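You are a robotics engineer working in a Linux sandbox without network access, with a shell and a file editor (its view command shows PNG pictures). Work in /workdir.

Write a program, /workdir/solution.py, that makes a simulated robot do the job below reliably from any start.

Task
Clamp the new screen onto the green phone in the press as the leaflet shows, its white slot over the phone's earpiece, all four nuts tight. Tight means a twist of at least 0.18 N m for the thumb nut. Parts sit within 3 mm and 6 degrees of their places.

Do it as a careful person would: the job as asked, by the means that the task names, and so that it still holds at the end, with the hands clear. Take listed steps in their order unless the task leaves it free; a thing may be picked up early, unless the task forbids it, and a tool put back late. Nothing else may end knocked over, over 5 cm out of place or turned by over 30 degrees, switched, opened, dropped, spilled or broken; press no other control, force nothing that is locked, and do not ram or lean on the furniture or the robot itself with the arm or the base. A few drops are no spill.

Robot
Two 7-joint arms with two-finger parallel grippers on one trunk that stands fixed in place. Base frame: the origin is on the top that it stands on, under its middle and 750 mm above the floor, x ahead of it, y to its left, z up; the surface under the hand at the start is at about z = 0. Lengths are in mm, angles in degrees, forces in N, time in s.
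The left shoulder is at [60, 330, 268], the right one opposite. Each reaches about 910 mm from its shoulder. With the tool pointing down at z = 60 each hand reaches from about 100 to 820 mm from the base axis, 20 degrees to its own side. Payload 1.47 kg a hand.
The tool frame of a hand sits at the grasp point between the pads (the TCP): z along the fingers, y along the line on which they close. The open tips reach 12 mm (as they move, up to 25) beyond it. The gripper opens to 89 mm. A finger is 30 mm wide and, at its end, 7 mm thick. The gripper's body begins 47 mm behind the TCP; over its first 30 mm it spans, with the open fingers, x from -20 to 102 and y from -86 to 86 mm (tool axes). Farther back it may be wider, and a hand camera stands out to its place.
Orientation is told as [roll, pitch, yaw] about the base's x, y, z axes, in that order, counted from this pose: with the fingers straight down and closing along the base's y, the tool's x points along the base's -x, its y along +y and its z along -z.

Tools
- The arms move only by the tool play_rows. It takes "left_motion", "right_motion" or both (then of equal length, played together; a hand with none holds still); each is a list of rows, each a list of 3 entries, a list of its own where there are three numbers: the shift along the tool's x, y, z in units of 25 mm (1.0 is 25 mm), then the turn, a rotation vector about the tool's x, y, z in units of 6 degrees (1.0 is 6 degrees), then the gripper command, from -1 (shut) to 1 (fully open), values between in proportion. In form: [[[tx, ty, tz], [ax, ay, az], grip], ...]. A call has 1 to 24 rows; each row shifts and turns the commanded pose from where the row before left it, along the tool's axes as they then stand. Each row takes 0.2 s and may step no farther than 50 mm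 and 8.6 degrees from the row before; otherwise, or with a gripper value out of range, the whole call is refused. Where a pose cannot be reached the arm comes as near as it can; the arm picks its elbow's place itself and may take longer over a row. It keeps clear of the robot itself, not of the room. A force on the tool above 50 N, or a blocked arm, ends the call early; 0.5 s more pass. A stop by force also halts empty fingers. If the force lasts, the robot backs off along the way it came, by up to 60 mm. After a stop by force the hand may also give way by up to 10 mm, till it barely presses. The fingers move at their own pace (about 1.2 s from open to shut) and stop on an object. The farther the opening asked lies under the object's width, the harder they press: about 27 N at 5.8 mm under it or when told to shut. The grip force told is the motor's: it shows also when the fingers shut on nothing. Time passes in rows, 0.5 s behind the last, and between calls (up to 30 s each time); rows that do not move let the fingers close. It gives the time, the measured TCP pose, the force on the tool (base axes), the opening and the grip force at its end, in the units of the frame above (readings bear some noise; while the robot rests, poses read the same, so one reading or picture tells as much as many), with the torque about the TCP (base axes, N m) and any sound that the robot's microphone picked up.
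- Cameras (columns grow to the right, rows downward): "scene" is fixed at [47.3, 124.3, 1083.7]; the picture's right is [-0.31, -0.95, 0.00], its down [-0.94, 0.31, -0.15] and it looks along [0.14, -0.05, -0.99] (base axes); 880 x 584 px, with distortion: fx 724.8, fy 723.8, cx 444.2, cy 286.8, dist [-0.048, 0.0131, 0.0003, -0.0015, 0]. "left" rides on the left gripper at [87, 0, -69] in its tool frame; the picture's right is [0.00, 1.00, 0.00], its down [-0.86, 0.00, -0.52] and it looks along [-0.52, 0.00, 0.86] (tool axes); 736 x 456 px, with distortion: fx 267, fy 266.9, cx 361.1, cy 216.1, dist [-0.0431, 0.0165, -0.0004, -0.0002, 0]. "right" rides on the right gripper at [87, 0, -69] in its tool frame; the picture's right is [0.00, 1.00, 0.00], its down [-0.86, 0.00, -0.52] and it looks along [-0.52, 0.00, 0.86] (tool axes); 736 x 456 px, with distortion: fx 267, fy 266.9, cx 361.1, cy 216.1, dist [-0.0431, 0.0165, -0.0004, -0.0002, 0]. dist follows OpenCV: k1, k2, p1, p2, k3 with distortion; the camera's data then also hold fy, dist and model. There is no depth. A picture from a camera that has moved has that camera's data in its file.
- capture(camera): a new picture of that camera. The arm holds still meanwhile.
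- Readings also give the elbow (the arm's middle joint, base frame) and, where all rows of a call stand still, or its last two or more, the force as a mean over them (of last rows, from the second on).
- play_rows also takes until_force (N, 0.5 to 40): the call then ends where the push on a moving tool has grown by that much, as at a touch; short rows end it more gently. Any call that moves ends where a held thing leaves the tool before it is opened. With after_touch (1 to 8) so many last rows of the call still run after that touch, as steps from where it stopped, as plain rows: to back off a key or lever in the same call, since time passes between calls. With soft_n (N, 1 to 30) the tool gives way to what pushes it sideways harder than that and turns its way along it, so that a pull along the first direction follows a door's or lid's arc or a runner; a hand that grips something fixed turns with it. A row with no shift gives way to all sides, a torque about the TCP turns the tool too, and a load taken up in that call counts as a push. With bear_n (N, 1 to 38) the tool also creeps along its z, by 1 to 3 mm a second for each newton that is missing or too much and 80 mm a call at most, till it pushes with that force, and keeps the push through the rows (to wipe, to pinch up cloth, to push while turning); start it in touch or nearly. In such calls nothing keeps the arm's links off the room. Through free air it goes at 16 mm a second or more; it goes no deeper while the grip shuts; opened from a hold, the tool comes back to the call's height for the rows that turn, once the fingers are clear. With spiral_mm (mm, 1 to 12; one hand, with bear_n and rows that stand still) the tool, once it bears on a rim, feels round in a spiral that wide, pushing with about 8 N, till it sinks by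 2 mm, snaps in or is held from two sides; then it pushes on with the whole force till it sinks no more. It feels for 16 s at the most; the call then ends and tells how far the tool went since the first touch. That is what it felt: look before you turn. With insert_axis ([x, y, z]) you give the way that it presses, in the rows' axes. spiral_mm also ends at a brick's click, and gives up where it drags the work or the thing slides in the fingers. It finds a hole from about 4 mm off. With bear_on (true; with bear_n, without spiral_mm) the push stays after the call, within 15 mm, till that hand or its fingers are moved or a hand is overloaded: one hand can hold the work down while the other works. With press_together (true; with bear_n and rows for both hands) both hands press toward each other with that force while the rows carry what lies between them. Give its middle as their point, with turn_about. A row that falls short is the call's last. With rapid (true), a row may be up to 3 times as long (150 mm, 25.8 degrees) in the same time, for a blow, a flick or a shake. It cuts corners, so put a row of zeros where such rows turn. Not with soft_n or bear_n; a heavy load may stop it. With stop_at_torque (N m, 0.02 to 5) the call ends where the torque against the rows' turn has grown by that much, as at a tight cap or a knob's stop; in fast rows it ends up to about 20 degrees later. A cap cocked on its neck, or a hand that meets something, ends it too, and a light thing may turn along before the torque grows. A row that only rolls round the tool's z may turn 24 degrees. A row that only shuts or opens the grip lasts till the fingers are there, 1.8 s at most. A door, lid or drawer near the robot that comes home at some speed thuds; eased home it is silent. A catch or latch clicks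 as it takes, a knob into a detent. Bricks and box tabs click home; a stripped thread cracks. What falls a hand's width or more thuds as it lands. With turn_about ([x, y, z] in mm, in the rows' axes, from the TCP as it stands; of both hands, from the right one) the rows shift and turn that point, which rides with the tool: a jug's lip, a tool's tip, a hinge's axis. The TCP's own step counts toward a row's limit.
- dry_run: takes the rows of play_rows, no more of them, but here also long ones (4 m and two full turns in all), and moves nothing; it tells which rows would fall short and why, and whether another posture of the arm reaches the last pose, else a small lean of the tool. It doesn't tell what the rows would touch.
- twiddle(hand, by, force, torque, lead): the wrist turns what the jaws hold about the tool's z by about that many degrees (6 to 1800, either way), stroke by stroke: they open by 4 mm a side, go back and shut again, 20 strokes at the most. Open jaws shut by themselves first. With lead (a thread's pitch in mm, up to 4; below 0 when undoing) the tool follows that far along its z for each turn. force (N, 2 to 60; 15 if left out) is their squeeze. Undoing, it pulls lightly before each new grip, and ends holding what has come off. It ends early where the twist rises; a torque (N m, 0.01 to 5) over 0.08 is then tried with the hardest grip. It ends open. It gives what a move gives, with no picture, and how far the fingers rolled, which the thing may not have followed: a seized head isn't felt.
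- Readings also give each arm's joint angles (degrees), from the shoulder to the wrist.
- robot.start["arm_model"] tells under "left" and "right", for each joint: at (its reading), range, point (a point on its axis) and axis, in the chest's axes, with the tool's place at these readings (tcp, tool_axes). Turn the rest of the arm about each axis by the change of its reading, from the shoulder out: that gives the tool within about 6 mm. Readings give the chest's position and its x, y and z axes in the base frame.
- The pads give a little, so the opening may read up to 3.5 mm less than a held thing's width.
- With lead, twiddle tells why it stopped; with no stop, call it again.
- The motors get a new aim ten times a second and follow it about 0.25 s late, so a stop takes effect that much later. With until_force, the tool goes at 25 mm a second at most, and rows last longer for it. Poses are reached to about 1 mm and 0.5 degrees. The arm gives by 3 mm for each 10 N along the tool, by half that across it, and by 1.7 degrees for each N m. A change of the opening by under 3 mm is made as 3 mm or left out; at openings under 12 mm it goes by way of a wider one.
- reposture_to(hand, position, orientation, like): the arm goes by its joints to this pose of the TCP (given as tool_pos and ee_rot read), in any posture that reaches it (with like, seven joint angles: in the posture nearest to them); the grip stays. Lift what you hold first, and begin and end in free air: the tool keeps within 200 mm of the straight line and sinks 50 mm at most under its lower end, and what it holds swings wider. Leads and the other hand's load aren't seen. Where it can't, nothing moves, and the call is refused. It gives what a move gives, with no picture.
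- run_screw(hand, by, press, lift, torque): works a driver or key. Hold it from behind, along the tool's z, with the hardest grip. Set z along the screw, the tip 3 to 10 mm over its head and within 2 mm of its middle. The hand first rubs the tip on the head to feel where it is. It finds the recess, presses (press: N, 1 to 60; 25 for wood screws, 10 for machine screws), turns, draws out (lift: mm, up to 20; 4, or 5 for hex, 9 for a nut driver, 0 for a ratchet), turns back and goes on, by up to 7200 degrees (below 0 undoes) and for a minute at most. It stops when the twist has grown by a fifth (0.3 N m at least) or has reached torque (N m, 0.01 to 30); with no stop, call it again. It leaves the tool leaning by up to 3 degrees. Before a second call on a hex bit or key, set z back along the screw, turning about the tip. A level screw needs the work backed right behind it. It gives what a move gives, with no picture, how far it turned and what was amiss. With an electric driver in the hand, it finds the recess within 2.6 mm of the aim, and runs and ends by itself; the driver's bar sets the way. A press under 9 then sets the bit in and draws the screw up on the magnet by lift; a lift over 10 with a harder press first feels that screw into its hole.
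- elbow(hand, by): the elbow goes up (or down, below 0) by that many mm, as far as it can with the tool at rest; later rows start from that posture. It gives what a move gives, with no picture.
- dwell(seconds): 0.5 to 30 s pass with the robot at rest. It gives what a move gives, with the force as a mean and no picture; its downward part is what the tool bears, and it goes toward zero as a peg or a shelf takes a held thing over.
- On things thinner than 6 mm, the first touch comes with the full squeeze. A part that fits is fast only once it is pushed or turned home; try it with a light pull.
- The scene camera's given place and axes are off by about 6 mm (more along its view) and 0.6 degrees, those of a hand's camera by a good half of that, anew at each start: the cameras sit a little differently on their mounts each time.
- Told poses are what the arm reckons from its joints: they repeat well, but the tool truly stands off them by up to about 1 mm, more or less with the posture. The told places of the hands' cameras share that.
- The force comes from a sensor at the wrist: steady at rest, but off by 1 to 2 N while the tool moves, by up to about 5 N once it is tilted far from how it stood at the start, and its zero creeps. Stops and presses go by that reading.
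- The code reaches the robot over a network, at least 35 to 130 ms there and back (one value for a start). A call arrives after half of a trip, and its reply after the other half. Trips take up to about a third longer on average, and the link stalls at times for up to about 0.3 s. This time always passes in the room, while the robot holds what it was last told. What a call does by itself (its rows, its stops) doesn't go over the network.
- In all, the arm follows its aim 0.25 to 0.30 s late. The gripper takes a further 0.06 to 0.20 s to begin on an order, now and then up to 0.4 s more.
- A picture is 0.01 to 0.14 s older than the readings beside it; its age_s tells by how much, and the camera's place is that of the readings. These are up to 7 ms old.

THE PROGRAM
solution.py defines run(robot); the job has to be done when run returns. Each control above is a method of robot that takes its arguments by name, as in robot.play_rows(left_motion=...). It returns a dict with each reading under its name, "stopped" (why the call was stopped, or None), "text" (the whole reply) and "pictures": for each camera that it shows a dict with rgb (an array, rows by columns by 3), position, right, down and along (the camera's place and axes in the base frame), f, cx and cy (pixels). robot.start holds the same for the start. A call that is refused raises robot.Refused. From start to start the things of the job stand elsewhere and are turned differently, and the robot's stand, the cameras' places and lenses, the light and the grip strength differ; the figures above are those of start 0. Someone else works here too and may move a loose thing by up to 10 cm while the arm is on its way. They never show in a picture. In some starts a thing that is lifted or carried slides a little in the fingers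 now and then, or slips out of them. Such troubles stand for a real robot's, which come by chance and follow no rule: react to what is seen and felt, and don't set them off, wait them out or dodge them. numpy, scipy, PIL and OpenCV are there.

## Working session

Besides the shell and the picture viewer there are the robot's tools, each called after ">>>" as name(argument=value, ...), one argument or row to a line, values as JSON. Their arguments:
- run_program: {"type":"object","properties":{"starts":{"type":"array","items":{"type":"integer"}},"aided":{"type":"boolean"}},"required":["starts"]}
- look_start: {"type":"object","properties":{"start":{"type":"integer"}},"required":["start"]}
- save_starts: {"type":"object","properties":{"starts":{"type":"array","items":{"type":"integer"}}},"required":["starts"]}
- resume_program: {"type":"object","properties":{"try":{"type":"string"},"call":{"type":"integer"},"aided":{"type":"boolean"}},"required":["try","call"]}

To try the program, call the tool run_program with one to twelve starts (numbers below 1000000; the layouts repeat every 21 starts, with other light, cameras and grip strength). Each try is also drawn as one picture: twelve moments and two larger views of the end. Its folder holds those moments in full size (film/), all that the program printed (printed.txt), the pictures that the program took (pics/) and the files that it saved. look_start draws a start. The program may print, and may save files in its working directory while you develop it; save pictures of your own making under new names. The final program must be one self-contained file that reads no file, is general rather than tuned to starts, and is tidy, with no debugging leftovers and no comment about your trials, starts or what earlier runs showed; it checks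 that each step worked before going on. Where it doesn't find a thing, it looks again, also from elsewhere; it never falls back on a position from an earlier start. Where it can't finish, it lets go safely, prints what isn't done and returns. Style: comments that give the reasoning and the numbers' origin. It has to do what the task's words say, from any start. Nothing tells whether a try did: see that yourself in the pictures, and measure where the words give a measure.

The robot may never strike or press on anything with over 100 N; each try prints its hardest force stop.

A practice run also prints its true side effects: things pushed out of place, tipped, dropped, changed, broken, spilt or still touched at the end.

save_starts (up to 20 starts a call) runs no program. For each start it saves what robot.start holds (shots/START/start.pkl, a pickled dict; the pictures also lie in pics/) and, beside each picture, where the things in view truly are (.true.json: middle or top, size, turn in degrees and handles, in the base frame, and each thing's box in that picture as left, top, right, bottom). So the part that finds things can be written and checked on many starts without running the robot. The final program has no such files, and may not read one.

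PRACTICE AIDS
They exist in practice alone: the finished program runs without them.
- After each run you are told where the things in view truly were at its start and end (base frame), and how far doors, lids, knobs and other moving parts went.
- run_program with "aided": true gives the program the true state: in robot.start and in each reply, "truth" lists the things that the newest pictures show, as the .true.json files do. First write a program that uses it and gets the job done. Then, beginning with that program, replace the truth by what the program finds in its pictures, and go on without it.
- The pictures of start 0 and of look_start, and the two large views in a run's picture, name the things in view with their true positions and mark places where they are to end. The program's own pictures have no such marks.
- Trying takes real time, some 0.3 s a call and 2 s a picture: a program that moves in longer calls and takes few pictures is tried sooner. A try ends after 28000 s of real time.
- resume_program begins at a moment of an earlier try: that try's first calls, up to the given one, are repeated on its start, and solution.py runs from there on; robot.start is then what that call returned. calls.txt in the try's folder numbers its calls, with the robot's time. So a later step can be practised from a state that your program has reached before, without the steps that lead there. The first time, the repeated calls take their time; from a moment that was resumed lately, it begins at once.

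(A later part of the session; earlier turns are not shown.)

```bash
cd /workdir; ls; ls src dev; wc -l src/*.py
```

```text
__pycache__
dev
pics
runs
shots
show_truth.py
solution.py
src
start0
dev:
build.sh
cal.pkl
calls.py
core0.py
e1.py
e2.py
e3.py
e4.py
e5.py
e6.py
e7.py
found.pkl
lib.py
mk.sh
mlib.py
mount0.pkl
nt.sh
replay.py
sheet.py
sum.sh
t1.py
t10.py
t11.py
t12.py
t2.py
t3.py
t4.py
t5.py
t6.py
t7.py
t8.py
t9.py
tail.py

src:
a_geometry.py
b_shapes.py
c_vision.py
d_finding.py
e_room.py
f_arms.py
g_plans.py
h_job.py
i_errand.py
  102 src/a_geometry.py
  171 src/b_shapes.py
  232 src/c_vision.py
  260 src/d_finding.py
  129 src/e_room.py
  251 src/f_arms.py
  144 src/g_plans.py
  197 src/h_job.py
  159 src/i_errand.py
 1645 total
```

```bash
cd /workdir; cat src/a_geometry.py src/b_shapes.py
```

```text
import collections
import functools
import itertools

import cv2
import numpy as np
from scipy import ndimage
from scipy.spatial import ConvexHull
from scipy.spatial.transform import Rotation


# --------------------------------------------------------------------------------------
# Poses: 4 x 4 matrices, in mm; angles are in degrees throughout.
# --------------------------------------------------------------------------------------

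def frame(position=(0, 0, 0), axes=None):
    pose = np.eye(4)
    pose[:3, 3] = position
    if axes is not None:
        pose[:3, :3] = axes
    return pose


def shift(x=0.0, y=0.0, z=0.0):
    return frame((x, y, z))


def twist(motion):
    """A pose from six numbers: a shift and a rotation vector."""
    return frame(motion[:3], cv2.Rodrigues(np.radians(np.array(motion[3:], float)))[0])


def untwist(pose):
    return np.r_[pose[:3, 3], Rotation.from_matrix(pose[:3, :3]).as_rotvec(degrees=True)]


def turn(x=0.0, y=0.0, z=0.0):
    return twist((0, 0, 0, x, y, z))


def upright(x, y, yaw=0.0, z=0.0):
    return twist((x, y, z, 0, 0, yaw))


def inverse(pose):
    return np.linalg.inv(pose)


def apply(pose, points):
    return np.asarray(points, float) @ pose[:3, :3].T + pose[:3, 3]


def place_of(pose):
    return pose[:3, 3]


def yaw_of(pose):
    return np.degrees(np.arctan2(pose[1, 0], pose[0, 0]))


def lean_of(pose):
    """How far a pose's z axis is from the vertical, up or down."""
    return np.degrees(np.arccos(min(1.0, abs(pose[2, 2]))))


def wrap(angle, period=360.0):
    return (angle + period / 2) % period - period / 2


def norm(vectors):
    return np.linalg.norm(vectors, axis=-1)


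def unit(vectors):
    return vectors / np.maximum(norm(vectors), 1e-9)[..., None]


def apart(a, b):
    """The distance and the angle between two poses."""
    step = untwist(inverse(a) @ b)
    return norm(step[:3]), norm(step[3:])


def blend(a, b, share):
    return a @ twist(share * untwist(inverse(a) @ b))


def ramp(value, zero, one):
    """A soft threshold: 0 at `zero` and beyond, 1 at `one` and beyond."""
    return np.clip((value - zero) / (one - zero), 0, 1)


# The tool with its fingers straight down, from which the robot counts its orientation.
DOWN = turn(y=180)


def tool_pose(position, roll_pitch_yaw):
    return frame(position, Rotation.from_euler('xyz', roll_pitch_yaw, degrees=True).as_matrix()) @ DOWN


def roll_pitch_yaw(pose):
    return Rotation.from_matrix((pose @ DOWN)[:3, :3]).as_euler('xyz', degrees=True)


# --------------------------------------------------------------------------------------
# Shapes. All sizes were measured in close pictures of the kit and of the hand.
# --------------------------------------------------------------------------------------

def oblong(length, width, radius=0.0, at=(0, 0)):
    """The outline of a rectangle with rounded corners, anticlockwise."""
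    points = []
    for k, (sx, sy) in enumerate(((1, 1), (-1, 1), (-1, -1), (1, -1))):
        for angle in np.radians(90 * k + np.linspace(0, 90, 4 if radius else 1)):
            points.append((sx * (length / 2 - radius) + radius * np.cos(angle),
                           sy * (width / 2 - radius) + radius * np.sin(angle)))
    return np.array(points) + at


def disc(diameter, at=(0, 0), sides=24):
    """A polygon whose sides, where edges are sampled, touch the circle."""
    angles = np.arange(sides) * 2 * np.pi / sides
    return diameter / 2 / np.cos(np.pi / sides) * np.c_[np.cos(angles), np.sin(angles)] + at


def at_height(outline, z):
    return np.c_[outline, np.full(len(outline), float(z))]


def prism(outline, low, high):
    return np.r_[at_height(outline, low), at_height(outline, high)]


class Shape:
    """Convex solids, which hide and obstruct, and samples of the edges that pictures show.

    An edge sample is a point, the edge's direction, the normals of the two faces that meet
    there, and 1 if the edge is sharp or 0 if it shows only as an outline.
    """

    def __init__(self, spacing=4.0):
        self.spacing = spacing
        self.corners, self.planes = [], []
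        self.edges = np.zeros((0, 13))

    def solid(self, corners):
        self.corners.append(corners)
        self.planes.append(np.unique(ConvexHull(corners).equations.round(6), axis=0))
        return self

    def edge(self, a, b, normal1, normal2, sharp=1):
        # Long edges are sampled more thinly, so that short ones keep their say in a fit.
        count = int(np.clip(round(norm(b - a) / self.spacing), 1, 14))
        points = a + (b - a) * ((np.arange(count) + 0.5) / count)[:, None]
        rest = np.r_[unit(b - a), normal1, normal2, sharp]
        self.edges = np.r_[self.edges, np.c_[points, np.tile(rest, (count, 1))]]

    def walls(self, *levels):
        """The edges of an upright body that is given as (outline, z) from its foot up."""
        rings = [at_height(outline, z) for outline, z in levels]
        count = len(rings[0])
        sides = [unit(np.cross(np.roll(a, -1, 0) - a, b - a)) for a, b in zip(rings, rings[1:])]
        faces = [np.tile((0, 0, -1), (count, 1))] + sides + [np.tile((0, 0, 1), (count, 1))]
        for k, ring in enumerate(rings):
            for i in range(count):
                j = (i + 1) % count
                if faces[k][i] @ faces[k + 1][i] < 0.99:
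                    self.edge(ring[i], ring[j], faces[k][i], faces[k + 1][i])
                if k and ring[0, 2] - rings[k - 1][0, 2] > 3:
                    self.edge(rings[k - 1][j], ring[j], faces[k][i], faces[k][j],
                              faces[k][i] @ faces[k][j] < 0.5)
        return self

    def body(self, *levels):
        return self.solid(np.concatenate([at_height(*level) for level in levels])).walls(*levels)

    def block(self, outline, low, high):
        return self.body((outline, low), (outline, high))

    def mark(self, outline, z, facing=1):
        """The rim of a hole or of a patch on a face that looks up (or down)."""
        rim = at_height(outline, z)
        for a, b in zip(rim, np.roll(rim, -1, 0)):
            self.edge(a, b, (0, 0, facing), (0, 0, facing))
        return self

    def hides(self, eye, points):
        """Which of the points lie in or behind a solid, seen from `eye` (all in own axes)."""
        hidden = np.zeros(len(points), bool)
        for planes in self.planes:
            # Shrunk by 0.3 mm, so that a solid doesn't hide the edges on its own faces.
            start = planes[:, :3] @ eye + planes[:, 3] + 0.3
            rate = (points - eye) @ planes[:, :3].T
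            rate[abs(rate) < 1e-9] = 1e-9
            enter = np.where(rate < 0, -start / rate, 0).max(1)
            leave = np.where(rate > 0, -start / rate, 1).min(1)
            hidden |= np.maximum(enter, 0) < np.minimum(leave, 1)
        return hidden


BASE_TOP, PEG_TOP, STUD_TOP = 14.0, 27.0, 64.0
CORNERS = ((1, 1), (-1, 1), (-1, -1), (1, -1))
PEGS = np.array(CORNERS) * (75.5, 40.5)
STUDS = np.array(CORNERS) * (40.0, 48.0)


def press_shape():
    shape = Shape().block(oblong(190, 130, 6), 0, BASE_TOP)
    for peg, stud in zip(PEGS, STUDS):
        shape.body((oblong(8, 8, at=peg), BASE_TOP), (oblong(8, 8, at=peg), PEG_TOP - 2),
                   (oblong(6, 6, at=peg), PEG_TOP))
        shape.body((disc(7.5, stud, 12), BASE_TOP), (disc(7.5, stud, 12), STUD_TOP - 2),
                   (disc(6, stud, 12), STUD_TOP))
    return shape


def stop_shape():
    """A square socket at the origin; its arms reach along -x and -y and are chamfered inside."""
    def outline(inner):
        return np.array([(8, 8), (-8, 8), (-8, 1), (-24, 1), (-24, inner), (inner, inner),
                         (inner, -24), (1, -24), (1, -8), (8, -8)], float)
    shape = Shape(2.5).walls((outline(-8), 0), (outline(-8), 16.6), (outline(-5.6), 19))
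    for block in (oblong(16, 16), oblong(25, 9, at=(-11.5, -3.5)), oblong(9, 25, at=(-3.5, -11.5))):
        shape.solid(np.r_[prism(block, 0, 16.6), at_height(np.where(block == -8, -5.6, block), 19)])
    return shape.mark(oblong(8.4, 8.4), 19).mark(oblong(8.4, 8.4), 0, -1)


def holed(shape, diameter, height, places=((0, 0),)):
    for at in places:
        shape.mark(disc(diameter, at, 16), height).mark(disc(diameter, at, 16), 0, -1)
    return shape


PANEL, BATTERY = oblong(104, 54, at=(-7.7, 0)), oblong(24, 14, at=(-31.7, 0))
EARPIECE, SLOT = oblong(5, 18, at=(57.7, 0)), oblong(3.2, 18, at=(57.8, 0))
SHAPES = {
    'press': press_shape(),
    'stop': stop_shape(),
    'pad': Shape().block(oblong(132, 62, 4), 0, 6),
    'phone': Shape().block(oblong(134, 64, 7), 0, 8).mark(PANEL, 6.5).mark(BATTERY, 6.5).mark(EARPIECE, 6.5),
    'screen': Shape().block(oblong(131, 61, 6), 0, 2).mark(SLOT, 2),
    'plate': Shape().block(oblong(132, 62, 4), 0, 10),
    'bar': holed(Shape().block(oblong(124, 24), 0, 12), 10, 12, ((48, 0), (-48, 0))),
    'washer': holed(Shape().block(disc(20), 0, 4), 9, 4),
    'nut': holed(Shape().block(disc(16), 0, 6).block(disc(28), 6, 16), 8.8, 16),
}

OPEN = 89.0


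def tip_reach(opening):
    """How far the tips stand beyond the TCP: the fingers swing on links of 55 mm."""
    return np.sqrt(55 ** 2 - ((opening - 17.9) / 2) ** 2) - 29.6


def finger_sections(opening):
    """A finger's sections from its tip up, as (half width, inner y, outer y, z) at both ends."""
    y, z = opening / 2, tip_reach(opening)
    return (((15, y, y + 7.5, z), (15, y, y + 7.5, z - 7)),
            ((15, y, y + 14, z - 7), (15, y, y + 17, z - 42)),
            ((19, y, y + 17, z - 42), (19, y, y + 36, z - 62)),
            ((19, y, y + 36, z - 62), (19, min(y, 20), y + 42, -77)))


@functools.lru_cache(maxsize=None)
def hand_shape(opening, margin=1.5):
    """What of the hand its own camera sees, grown by a margin, in the tool frame."""
    shape = Shape().solid(prism(oblong(66 + 2 * margin, 120), -140, margin - 47))
    for side in (1, -1):
        for section in finger_sections(opening):
            shape.solid(np.array([(sx * (half + margin), side * y, z + grow * margin)
                                  for (half, inner, outer, z), grow in zip(section, (1, -1))
                                  for sx in (1, -1) for y in (inner - margin, outer + margin)]))
    return shape
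```

```bash
cd /workdir; cat src/c_vision.py src/d_finding.py
```

```text
# --------------------------------------------------------------------------------------
# Pictures, and fitting shapes to their edges.
# --------------------------------------------------------------------------------------

# A hand's camera in the tool frame, as the robot's readings give it.
CAMERA = frame((87, 0, -70), np.array([(0, 1, 0), (-0.8560, 0, -0.5170), (-0.5170, 0, 0.8560)]).T)


class Mount:
    """What is learnt of a hand's camera: how it sits, how the arm stands off, how it sees the wood."""

    def __init__(self):
        self.camera, self.arm = np.eye(4), np.eye(4)
        self.known = False
        self.wood = None


class View:
    """A picture of a hand's camera."""

    def __init__(self, picture, mount, opening):
        self.rgb = picture['rgb']
        axes = np.array([picture['right'], picture['down'], picture['along']]).T
        self.told = frame(picture['position'], Rotation.from_matrix(axes).as_matrix())
        self.mount, self.opening = mount, opening
        self.focal = np.array([picture['f'], picture.get('fy', picture['f'])])
        self.centre = np.array([picture['cx'], picture['cy']])
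        self.distortion = picture.get('dist', (0, 0, 0, 0, 0))
        # Blur mixes light, not pixel values: only in linear light does an edge stay in its place.
        self.light = cv2.GaussianBlur((self.rgb.astype(np.float32) / 255) ** 2.2, (0, 0), 0.6)
        self.cache = {}

    @property
    def pose(self):
        return self.mount.arm @ self.told @ self.mount.camera

    @property
    def tool(self):
        return self.mount.arm @ self.told @ inverse(CAMERA)

    @property
    def hand(self):
        """The hand as a thing that hides others; widely, while the camera's place on it is unsure."""
        return hand_shape(round(self.opening), 1.5 if self.mount.known else 6.0), self.tool

    def pixels(self, points, camera=None):
        """Where points of the base frame show; those behind the camera fall far outside."""
        camera = self.pose if camera is None else camera
        seen = (points - camera[:3, 3]) @ camera[:3, :3]
        depth = np.maximum(seen[..., 2], 1e-3)
        x, y = seen[..., 0] / depth, seen[..., 1] / depth
        k1, k2, p1, p2, k3 = self.distortion
        r = np.minimum(x * x + y * y, 4.0)
        radial = 1 + r * (k1 + r * (k2 + r * k3))
        bent = np.stack([x * radial + 2 * p1 * x * y + p2 * (r + 2 * x * x),
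                         y * radial + p1 * (r + 2 * y * y) + 2 * p2 * x * y], -1)
        return np.clip(self.centre + self.focal * bent, -1e4, 1e4)

    def within(self, pixels, margin=4):
        size = np.array(self.rgb.shape[1::-1])
        return ((pixels > margin) & (pixels < size - 1 - margin)).all(-1)

    def cover(self, things):
        """A picture that is 1 where the things, each a (shape, pose), stand."""
        mask = np.zeros(self.rgb.shape[:2], np.uint8)
        camera = self.pose
        for shape, pose in things:
            for corners in shape.corners:
                # Filled with points, as the lens bends long edges and parts may lie behind it.
                pairs = corners[:, None] + (corners - corners[:, None]) * np.linspace(0, 0.5, 5)[:, None, None, None]
                points = apply(pose, (pairs if len(corners) <= 8 else corners).reshape(-1, 3))
                points = points[(points - place_of(camera)) @ camera[:3, 2] > 10]
                if len(points):
                    fill(mask, self.pixels(points, camera))
        return mask

    @property
    def open_view(self):
        """1 where the picture isn't taken up by the hand."""
        if self.cache.get('known') != self.mount.known:
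            self.cache.update(known=self.mount.known, open=1 - self.cover([self.hand]).astype(np.float32))
        return self.cache['open']

    @property
    def tints(self):
        """Red over green, blue over green and brightness, as logarithms: shade changes only the last."""
        red, green, blue = cv2.split(np.log(self.light + 0.004))
        return np.dstack([red - green, blue - green, (red + green + blue) / 3])

    def colour(self, name):
        """How much each pixel looks like that stuff, from 0 to 1."""
        if name not in self.cache:
            self.cache.update(colours(*cv2.split(self.tints - self.mount.wood)))
        return self.cache[name]


def colours(red, blue, bright):
    """Sorts tints that are taken relative to the table's wood, which undoes a camera's colour cast.

    As (red, blue) the stuffs lie at: yellow plastic and brass (0, -1.4), the pad (1.5, 0), the bars
    (-2, 1.9), the press (-0.85, 0.8), and all that is white, grey or black (-0.45, 0.6). The
    thresholds run about midway between them. Brass that glares drifts to (-0.55, 0), and the wood's
    grain runs out to (0.18, -0.32).
    """
    grain = np.clip((0.18 * red - 0.32 * blue) / 0.135, -0.3, 1)
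    wood = ramp(np.hypot(red - 0.18 * grain, blue + 0.32 * grain), 0.32, 0.18)
    # Light and dark are judged against the wood nearby, since the lighting is uneven.
    bright = bright - cv2.blur(wood * bright, (101, 101)) / (cv2.blur(wood, (101, 101)) + 0.05)
    grey = ramp(np.hypot(red + 0.55, blue - 0.7), 0.6, 0.4)
    teal = grey * ramp(red, -0.55, -0.7) * ramp(bright, -2.0, -1.4)
    orange = ramp(red, 0.35, 0.55) * ramp(red, 1.3, 1.1) * ramp(blue, 0.0, -0.2)
    found = {
        'wood': wood,
        'yellow': ramp(-blue - 1.2 * np.clip(red, -0.55, 0), 0.42, 0.75) * ramp(red, 0.9, 0.6),
        'red': ramp(red, 0.8, 1.15) * ramp(blue, -0.6, -0.35),
        'blue': ramp(blue, 1.1, 1.45),
        'teal': teal,
        'orange': orange,
        'dark': grey * ramp(bright, -1.0, -1.6),
        'light': grey * ramp(bright, -1.5, -0.9),
        'white': grey * ramp(red, -0.7, -0.55) * ramp(bright, -0.5, 0.2),
        'grey': np.maximum(grey, orange),
    }
    return {name: share.astype(np.float32) for name, share in found.items()}


def fill(mask, pixels):
    cv2.fillConvexPoly(mask, cv2.convexHull((16 * pixels).round().astype(np.int32)), 1, shift=4)


def sample(image, pixels, outside=0.0, smooth=cv2.INTER_LINEAR):
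    """The image's values at an array of pixel places of two dimensions."""
    return cv2.remap(image, pixels.astype(np.float32), None, smooth,
                     borderMode=cv2.BORDER_CONSTANT, borderValue=(outside,) * 4)


def hidden_by(things, eye, points):
    hidden = np.zeros(len(points), bool)
    for shape, pose in things:
        back = inverse(pose)
        hidden |= shape.hides(apply(back, eye), apply(back, points))
    return hidden


class Sight:
    """The edges of one shape that one view shows, and where the picture has them."""

    def __init__(self, view, shape, pose, others=()):
        self.view = view
        eye = place_of(view.pose)
        own_eye = apply(inverse(pose), eye)
        edges = shape.edges
        toward = unit(own_eye - edges[:, :3])
        facing1, facing2 = (toward * edges[:, 6:9]).sum(1), (toward * edges[:, 9:12]).sum(1)
        shows = ((facing1 > 0) != (facing2 > 0)) | ((edges[:, 12] > 0) & (np.maximum(facing1, facing2) > 0))
        self.outline = ((facing1 > 0) != (facing2 > 0))[shows]
        edges = edges[shows]
        points = apply(pose, edges[:, :3])
        clear = ~shape.hides(own_eye, edges[:, :3]) | (edges[:, 6:9] == edges[:, 9:12]).all(1)
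        total = clear.sum()
        clear &= view.within(view.pixels(points)) & ~hidden_by([view.hand, *others], eye, points)
        self.share = clear.sum() / max(total, 1)
        self.points, self.ways, self.outline = edges[clear, :3], edges[clear, 3:6], self.outline[clear]
        self.weight = np.zeros(len(self.points))

    def seek(self, pose, camera, reach):
        """Finds each sample's edge in the picture, at most `reach` pixels across from it."""
        view = self.view
        pixels = view.pixels(apply(pose, self.points), camera)
        along = unit(view.pixels(apply(pose, self.points + 0.1 * self.ways), camera) - pixels)
        self.across = along[:, ::-1] * (-1, 1)
        steps = np.arange(-reach - 1, reach + 1.01, 0.5)
        lines = pixels[:, None] + self.across[:, None] * steps[:, None]
        profile = sum(sample(view.light, lines + k * along[:, None], smooth=cv2.INTER_CUBIC) for k in (-1, 0, 1)) / 3
        # The step in the light, relative to the light there: about 1 for a plain edge.
        slope = norm(profile[:, 2:] - profile[:, :-2]) * 4 / (abs(profile.mean((1, 2)))[:, None] + 0.006) ** 0.75
        before, here, after, steps = slope[:, :-2], slope[:, 1:-1], slope[:, 2:], steps[2:-2]
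        merit = np.where((here >= before) & (here > after), here * np.exp(-(steps / reach) ** 2), 0)
        best = np.arange(len(merit)), merit.argmax(1)
        bend = np.minimum(before[best] - 2 * here[best] + after[best], -1e-6)
        offset = steps[best[1]] + 0.25 * (before[best] - after[best]) / bend
        strength = np.where(merit[best] > 0, here[best], 0)
        self.weight = np.where(strength > 0.3, np.minimum(strength / 1.5, 1), 0)
        self.found = pixels + self.across * np.clip(offset, -reach, reach)[:, None]

    def misses(self, pose, camera):
        return ((self.view.pixels(apply(pose, self.points), camera) - self.found) * self.across).sum(1)


def adjust(sights, poses, spread, reaches):
    """Finds the numbers x for which the shapes' edges lie best on the pictures' edges.

    poses(x) gives a (shape's pose, camera's pose) for each sight. `spread` is how far each
    number is expected to be from zero; zero holds it. The search narrows through `reaches`.
    """
    spread = np.array(spread, float)
    x, free = np.zeros(len(spread)), np.flatnonzero(spread)
    used = [k for k, sight in enumerate(sights) if len(sight.points)]

    def misses(x):
        pairs = poses(x)
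        return np.concatenate([sights[k].misses(*pairs[k]) for k in used])

    for reach in reaches if used else ():
        pairs = poses(x)
        for k in used:
            sights[k].seek(*pairs[k], reach)
        trust = np.concatenate([sights[k].weight for k in used]) ** 2
        miss = misses(x)
        slopes = np.array([(misses(x + 0.01 * np.eye(len(x))[i]) - miss) / 0.01 for i in free]).T
        step = np.zeros(len(free))
        for _ in range(5):
            # Cauchy weights shed the samples that found another edge. A sample counts as good to a
            # pixel only, because neighbouring samples share their errors.
            weight = trust / (1 + ((miss + slopes @ step) / (reach / 4)) ** 2)
            prior = spread[free] ** -2.0
            step = -np.linalg.solve(slopes.T @ (slopes * weight[:, None]) + np.diag(prior),
                                    slopes.T @ (weight * miss) + prior * x[free])
        x[free] += step
    return x


def agreement(sights, pose):
    """The share of the edges in view that the pictures have within a pixel of their place."""
    hits = []
    for sight in sights:
        if len(sight.points):
            sight.seek(pose, None, 2.0)
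            hits.append((sight.weight > 0) & (abs(sight.misses(pose, None)) < 0.9))
    return np.concatenate(hits).mean() if hits else 0.0


# --------------------------------------------------------------------------------------
# Finding parts: colour gives places, silhouettes give the rough pose, edges the fine one.
# --------------------------------------------------------------------------------------

COLOUR = {'press': 'teal', 'stop': 'yellow', 'pad': 'red', 'phone': 'grey', 'screen': 'grey',
          'plate': 'grey', 'bar': 'blue', 'washer': 'white', 'nut': 'yellow'}
HEIGHT = {kind: max(corners[:, 2].max() for corners in shape.corners) for kind, shape in SHAPES.items()}
# The screen lies on a stand and the washers on a rail, unless they have fallen; all else lies on the table.
LEVELS = {'screen': (12.0, 0.0), 'washer': (10.0, 0.0)}
# The part of the table that the arms reach, as (x from, x to, y from, y to).
TABLE = (-40.0, 660.0, -680.0, 780.0)


def grid(box, step, z=0.0):
    x, y = np.meshgrid(np.arange(box[0], box[1], step), np.arange(box[2], box[3], step), indexing='ij')
    return np.dstack([x, y, np.full(x.shape, z)])


def learn_wood(mount, views):
    """Most of the table in front of the robot is bare, so the median tint there is the wood's."""
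    points = grid((0, 470, -450, 550), 10)
    tints = []
    for view in views:
        pixels = view.pixels(points)
        tints.append(sample(view.tints, pixels)[sample(view.open_view, pixels) > 0.99])
    mount.wood = np.median(np.concatenate(tints), 0).astype(np.float32)


def top_view(views, names, box, step, z):
    """The colours on the plane z as seen from above. Near and steep views count most; glare, the
    arms and all that is far off the plane show elsewhere in each view and are outvoted."""
    points = grid(box, step, z)
    total, sums = 1e-12, dict.fromkeys(names, 0.0)
    for view in views:
        pixels, ray = view.pixels(points), place_of(view.pose) - points
        weight = sample(view.open_view, pixels) * (ray[..., 2] / norm(ray)) ** 2 / norm(ray) ** 2
        total = total + weight
        for name in names:
            sums[name] = sums[name] + weight * sample(view.colour(name), pixels)
    return {name: (sums[name] / total).astype(np.float32) for name in names}


def spots(image, wood, box, step, size, count, rim=6.0):
    """The best places, as (merit, x, y, yaw), for a patch of that size with wood round it.

    The size is a length and a width, or a diameter.
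    """
    half = int((np.hypot(*np.resize(size, 2)) / 2 + rim) / step) + 2
    x, y = np.mgrid[-half:half + 1, -half:half + 1] * step
    yaws = range(0, 180, 5) if len(size) == 2 else (0,)
    merits = []
    for yaw in np.radians(yaws):
        along, across = x * np.cos(yaw) + y * np.sin(yaw), y * np.cos(yaw) - x * np.sin(yaw)
        out = (np.maximum(abs(along) - size[0] / 2, abs(across) - size[1] / 2) if len(size) == 2
               else np.hypot(x, y) - size[0] / 2)
        inside, around = out < -1, (out > 1.5) & (out < 1.5 + rim)
        # Other things round it count half as much against it as its own colour does.
        merits.append(cv2.filter2D(image, -1, inside / inside.sum())
                      - cv2.filter2D((image + 1 - wood) / 2, -1, around / around.sum()))
    best, which = np.max(merits, 0), np.argmax(merits, 0)
    peaks = np.argwhere((best == ndimage.maximum_filter(best, int(1.5 * min(size) / step))) & (best > 0.25))
    found = [(best[i, j], box[0] + i * step, box[2] + j * step, yaws[which[i, j]]) for i, j in peaks]
    return sorted(found, reverse=True)[:count]


class Silhouette:
    """Tells for many poses of a part how well its outline covers its colour in one view."""

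    def __init__(self, view, kind, pose, others=(), room=20.0):
        self.view, self.camera, self.shape = view, view.pose, SHAPES[kind]
        self.corners = np.concatenate(self.shape.corners)
        self.cuts = np.cumsum([len(corners) for corners in self.shape.corners])[:-1]
        near = apply(pose, self.corners)[:, None] + room * np.r_[np.eye(3), -np.eye(3)]
        pixels = view.pixels(near).reshape(-1, 2)
        self.origin, far = pixels.min(0).clip(-300, 1000), pixels.max(0).clip(-300, 1000)
        # Some 100 pixels across are enough for a rough pose, and keep the search quick.
        self.step = max(0.7, (far - self.origin).max() / 110)
        patch = self.origin + grid((0, far[1] - self.origin[1] + 1, 0, far[0] - self.origin[0] + 1),
                                   self.step)[..., 1::-1]
        shown = view.open_view * (1 - view.cover(others)) if others else view.open_view
        self.shown = sample(shown, patch)
        self.votes = self.shown * (2 * sample(view.colour(COLOUR[kind]), patch) - 1)
        self.area = max(self.mask(pose).sum(), 1)

    def mask(self, pose):
        mask = np.zeros(self.votes.shape, np.uint8)
        pixels = (self.view.pixels(apply(pose, self.corners), self.camera) - self.origin) / self.step
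        for piece in np.split(pixels, self.cuts):
            fill(mask, piece)
        return mask

    def merit(self, pose):
        return self.votes[self.mask(pose) > 0].sum() / self.area

    def match(self, pose):
        """The share of the part's colour inside its outline less that just outside: 1 at best."""
        mask = self.mask(pose)
        around = cv2.dilate(mask, np.ones((7, 7), np.uint8)) > cv2.dilate(mask, np.ones((3, 3), np.uint8))
        inside, outside = (self.votes[where].sum() / max(self.shown[where].sum(), 1) for where in (mask > 0, around))
        return (inside - outside) / 2


def climb(merit, pose, steps, halvings=3):
    """Improves a pose by trying the given steps (each a twist, in its own axes) to and fro."""
    best, steps = merit(pose), np.array(steps, float)
    for _ in range(halvings):
        for _ in range(8):
            before = best
            for step in np.r_[steps, -steps]:
                value = merit(pose @ twist(step))
                if value > best:
                    best, pose = value, pose @ twist(step)
            if best == before:
                break
        steps = steps / 2
    return best, pose


def best_views(views, pose, count=4):
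    """The views that show a place nearest and most from above."""
    point = place_of(pose)
    showing = [view for view in views if sample(view.open_view, view.pixels(point)[None, None])[0, 0] > 0.5]
    return sorted(showing, key=lambda view: norm(place_of(view.pose) - point))[:count]


def fit_edges(kind, pose, views, others=(), spread=(3, 3, 0, 0, 0, 4), reaches=(3, 2, 1.5, 1.5)):
    """The pose near the given one that the edges ask for, and how well they agree with it."""
    sights = [Sight(view, SHAPES[kind], pose, others) for view in views]
    x = adjust(sights, lambda x: [(pose @ twist(x), None)] * len(sights), spread, reaches)
    return pose @ twist(x), agreement(sights, pose @ twist(x))


def fit_lying(kind, pose, views, others=(), any_yaw=False):
    """Fits a part that lies level near `pose`; gives its pose and a grade from 0 to 1."""
    views = best_views(views, pose)
    if not views:
        return pose, 0.0
    outlines = [Silhouette(view, kind, pose, others) for view in views]

    def merit(pose):
        return sum(outline.merit(pose) for outline in outlines)

    middle = shift(-5, -5) if kind == 'stop' else np.eye(4)
    seeds = [pose]
    if any_yaw and kind == 'stop':
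        seeds = sorted((pose @ turn(z=yaw) @ inverse(middle) for yaw in range(0, 360, 20)), key=merit)[-4:]
    steps = [(3, 0, 0, 0, 0, 0), (0, 3, 0, 0, 0, 0)]
    if kind not in ('nut', 'washer'):
        steps.append((0, 0, 0, 0, 0, 10 if kind == 'stop' else 3))
    pose = max((climb(merit, seed, steps) for seed in seeds), key=lambda pair: pair[0])[1]
    if kind in ('phone', 'screen') and heading(kind, pose, views) < 0:
        pose = pose @ turn(z=180)
    # Until the cameras are calibrated, their pictures disagree by more than edges can bridge.
    pose, edges = fit_edges(kind, pose, views, others) if views[0].mount.known else (pose, 1.0)
    colour = np.mean([outline.match(pose) for outline in outlines])
    return pose, max(colour, 0) ** 2 * edges


def patch_means(views, image, pose, outline, z):
    """The mean of image(view) over the middle of an oblong on a part, for each view that shows it."""
    spread = np.linspace(0.2, 0.8, 5)
    low, high = outline.min(0), outline.max(0)
    points = apply(pose, at_height(low + (high - low) * list(itertools.product(spread, spread)), z))
    means = []
    for view in views:
        pixels = view.pixels(points)[None]
        shown = sample(view.open_view, pixels)
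        means.append((sample(image(view), pixels) * shown).sum() / shown.sum() if shown.mean() > 0.6 else np.nan)
    return np.array(means)


def face_match(kind, pose, views):
    """How much the upper face looks like that kind's, from 0 to 1."""
    def share(name, outline, pick=np.median):
        means = patch_means(views, lambda view: view.colour(name), pose, outline, HEIGHT[kind])
        return pick(means[means >= 0]) if (means >= 0).any() else 0.0

    if kind == 'phone':
        return max(share('orange', BATTERY), share('dark', oblong(4, 50, at=(49.5, 0)))) * share('light', PANEL)
    if kind == 'plate':
        return min(share('light', oblong(16, 50, at=(x, 0))) for x in (-56, -32, 0, 32, 56)) ** 2
    # Glass glares in some views, but not in all.
    return share('dark', oblong(100, 50), max)


def heading(kind, pose, views):
    """Above 0 if the phone's earpiece or the screen's slot is at the pose's +x end, below 0 if not.

    Both are pale strips on black: the number is by how much such a strip stands out from both of
    its sides at this end rather than at the other, as a logarithm of the light.
    """
    def strip(end):
        middle, *sides = (np.log(0.004 + patch_means(views, lambda view: view.light[..., 1].copy(), end,
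                                                     oblong(1.5, 18, at=(x, 0)), HEIGHT[kind]))
                          for x in (57.8, 52.0, 63.0))
        rise = middle - np.maximum(*sides)
        return max(rise[rise == rise], default=0.0)
    return max(strip(pose), 0) - max(strip(pose @ turn(z=180)), 0)


SIZES = {'teal': (190, 130), 'red': (132, 62), 'grey': (132, 62), 'blue': (124, 24), 'yellow': (27,), 'white': (20,)}


def candidates(kinds, views, box=TABLE, others=(), step=2.0):
    """All places in the box that look like one of these kinds, as (grade, kind, pose), best first."""
    names = {COLOUR[kind] for kind in kinds}
    top = top_view(views, names | {'wood'}, box, step, 9.0)
    found = []
    for name in names:
        for _, x, y, yaw in spots(top[name], top['wood'], box, step, SIZES[name], 12 if len(SIZES[name]) == 1 else 6):
            rivals = []
            for kind, level in ((kind, level) for kind in COLOUR if COLOUR[kind] == name for level in LEVELS.get(kind, (0,))):
                pose, grade = fit_lying(kind, upright(x, y, yaw, level), views, others, True)
                if name == 'grey':
                    grade *= face_match(kind, pose, best_views(views, pose))
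                rivals.append((grade, kind, pose))
            found.append(max(rivals, key=lambda rival: rival[0]))
    return sorted((entry for entry in found if entry[1] in kinds), key=lambda entry: -entry[0])


def choose(found, wanted, standing=(), least=0.15):
    """The best candidates, as many of each kind as `wanted` says, and none on another or on a standing thing."""
    chosen = []
    for grade, kind, pose in sorted(found, key=lambda entry: entry[1] != 'press'):
        above = place_of(pose)[None] * (1, 1, 0)
        if (grade > least and sum(kind == taken for taken, _ in chosen) < wanted[kind] and not hidden_by(
                [*standing, *((SHAPES[k], p) for k, p in chosen)], above[0] + (0, 0, 500), above + (0, 0, 0.5)).any()):
            chosen.append((kind, pose))
    return chosen


def calibrate(mounts, views, things, reaches):
    """Fits the cameras' mounts and the places of things, each a (kind, pose), to all views at once.

    The spreads are those of the robot's description: a camera sits some mm and a third of a
    degree off its told place, more along its view, and an arm stands off by up to a millimetre.
    """
    sights = [(k, Sight(view, SHAPES[kind], pose)) for k, (kind, pose) in enumerate(things)
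              for view in views if view.within(view.pixels(place_of(pose)))]
    sights = [(k, sight) for k, sight in sights if sight.share > 0.6]
    first = 9 * len(mounts)

    def state(x):
        return ({mount: (mount.arm @ shift(*x[9 * i + 6:9 * i + 9]), mount.camera @ twist(x[9 * i:9 * i + 6]))
                 for i, mount in enumerate(mounts)},
                [pose @ upright(*x[first + 3 * k:first + 3 * k + 3]) for k, (_, pose) in enumerate(things)])

    def poses(x):
        fitted, places = state(x)
        cameras = {view: fitted[view.mount][0] @ view.told @ fitted[view.mount][1] for view in views}
        return [(places[k], cameras[sight.view]) for k, sight in sights]

    spread = [4, 4, 7, 0.5, 0.5, 0.5, 0.7, 0.7, 0.7] * len(mounts) + [5, 5, 5] * len(things)
    fitted, places = state(adjust([sight for _, sight in sights], poses, spread, reaches))
    for mount in mounts:
        mount.arm, mount.camera = fitted[mount]
        mount.known = True
    return [(kind, pose) for (kind, _), pose in zip(things, places)]
```

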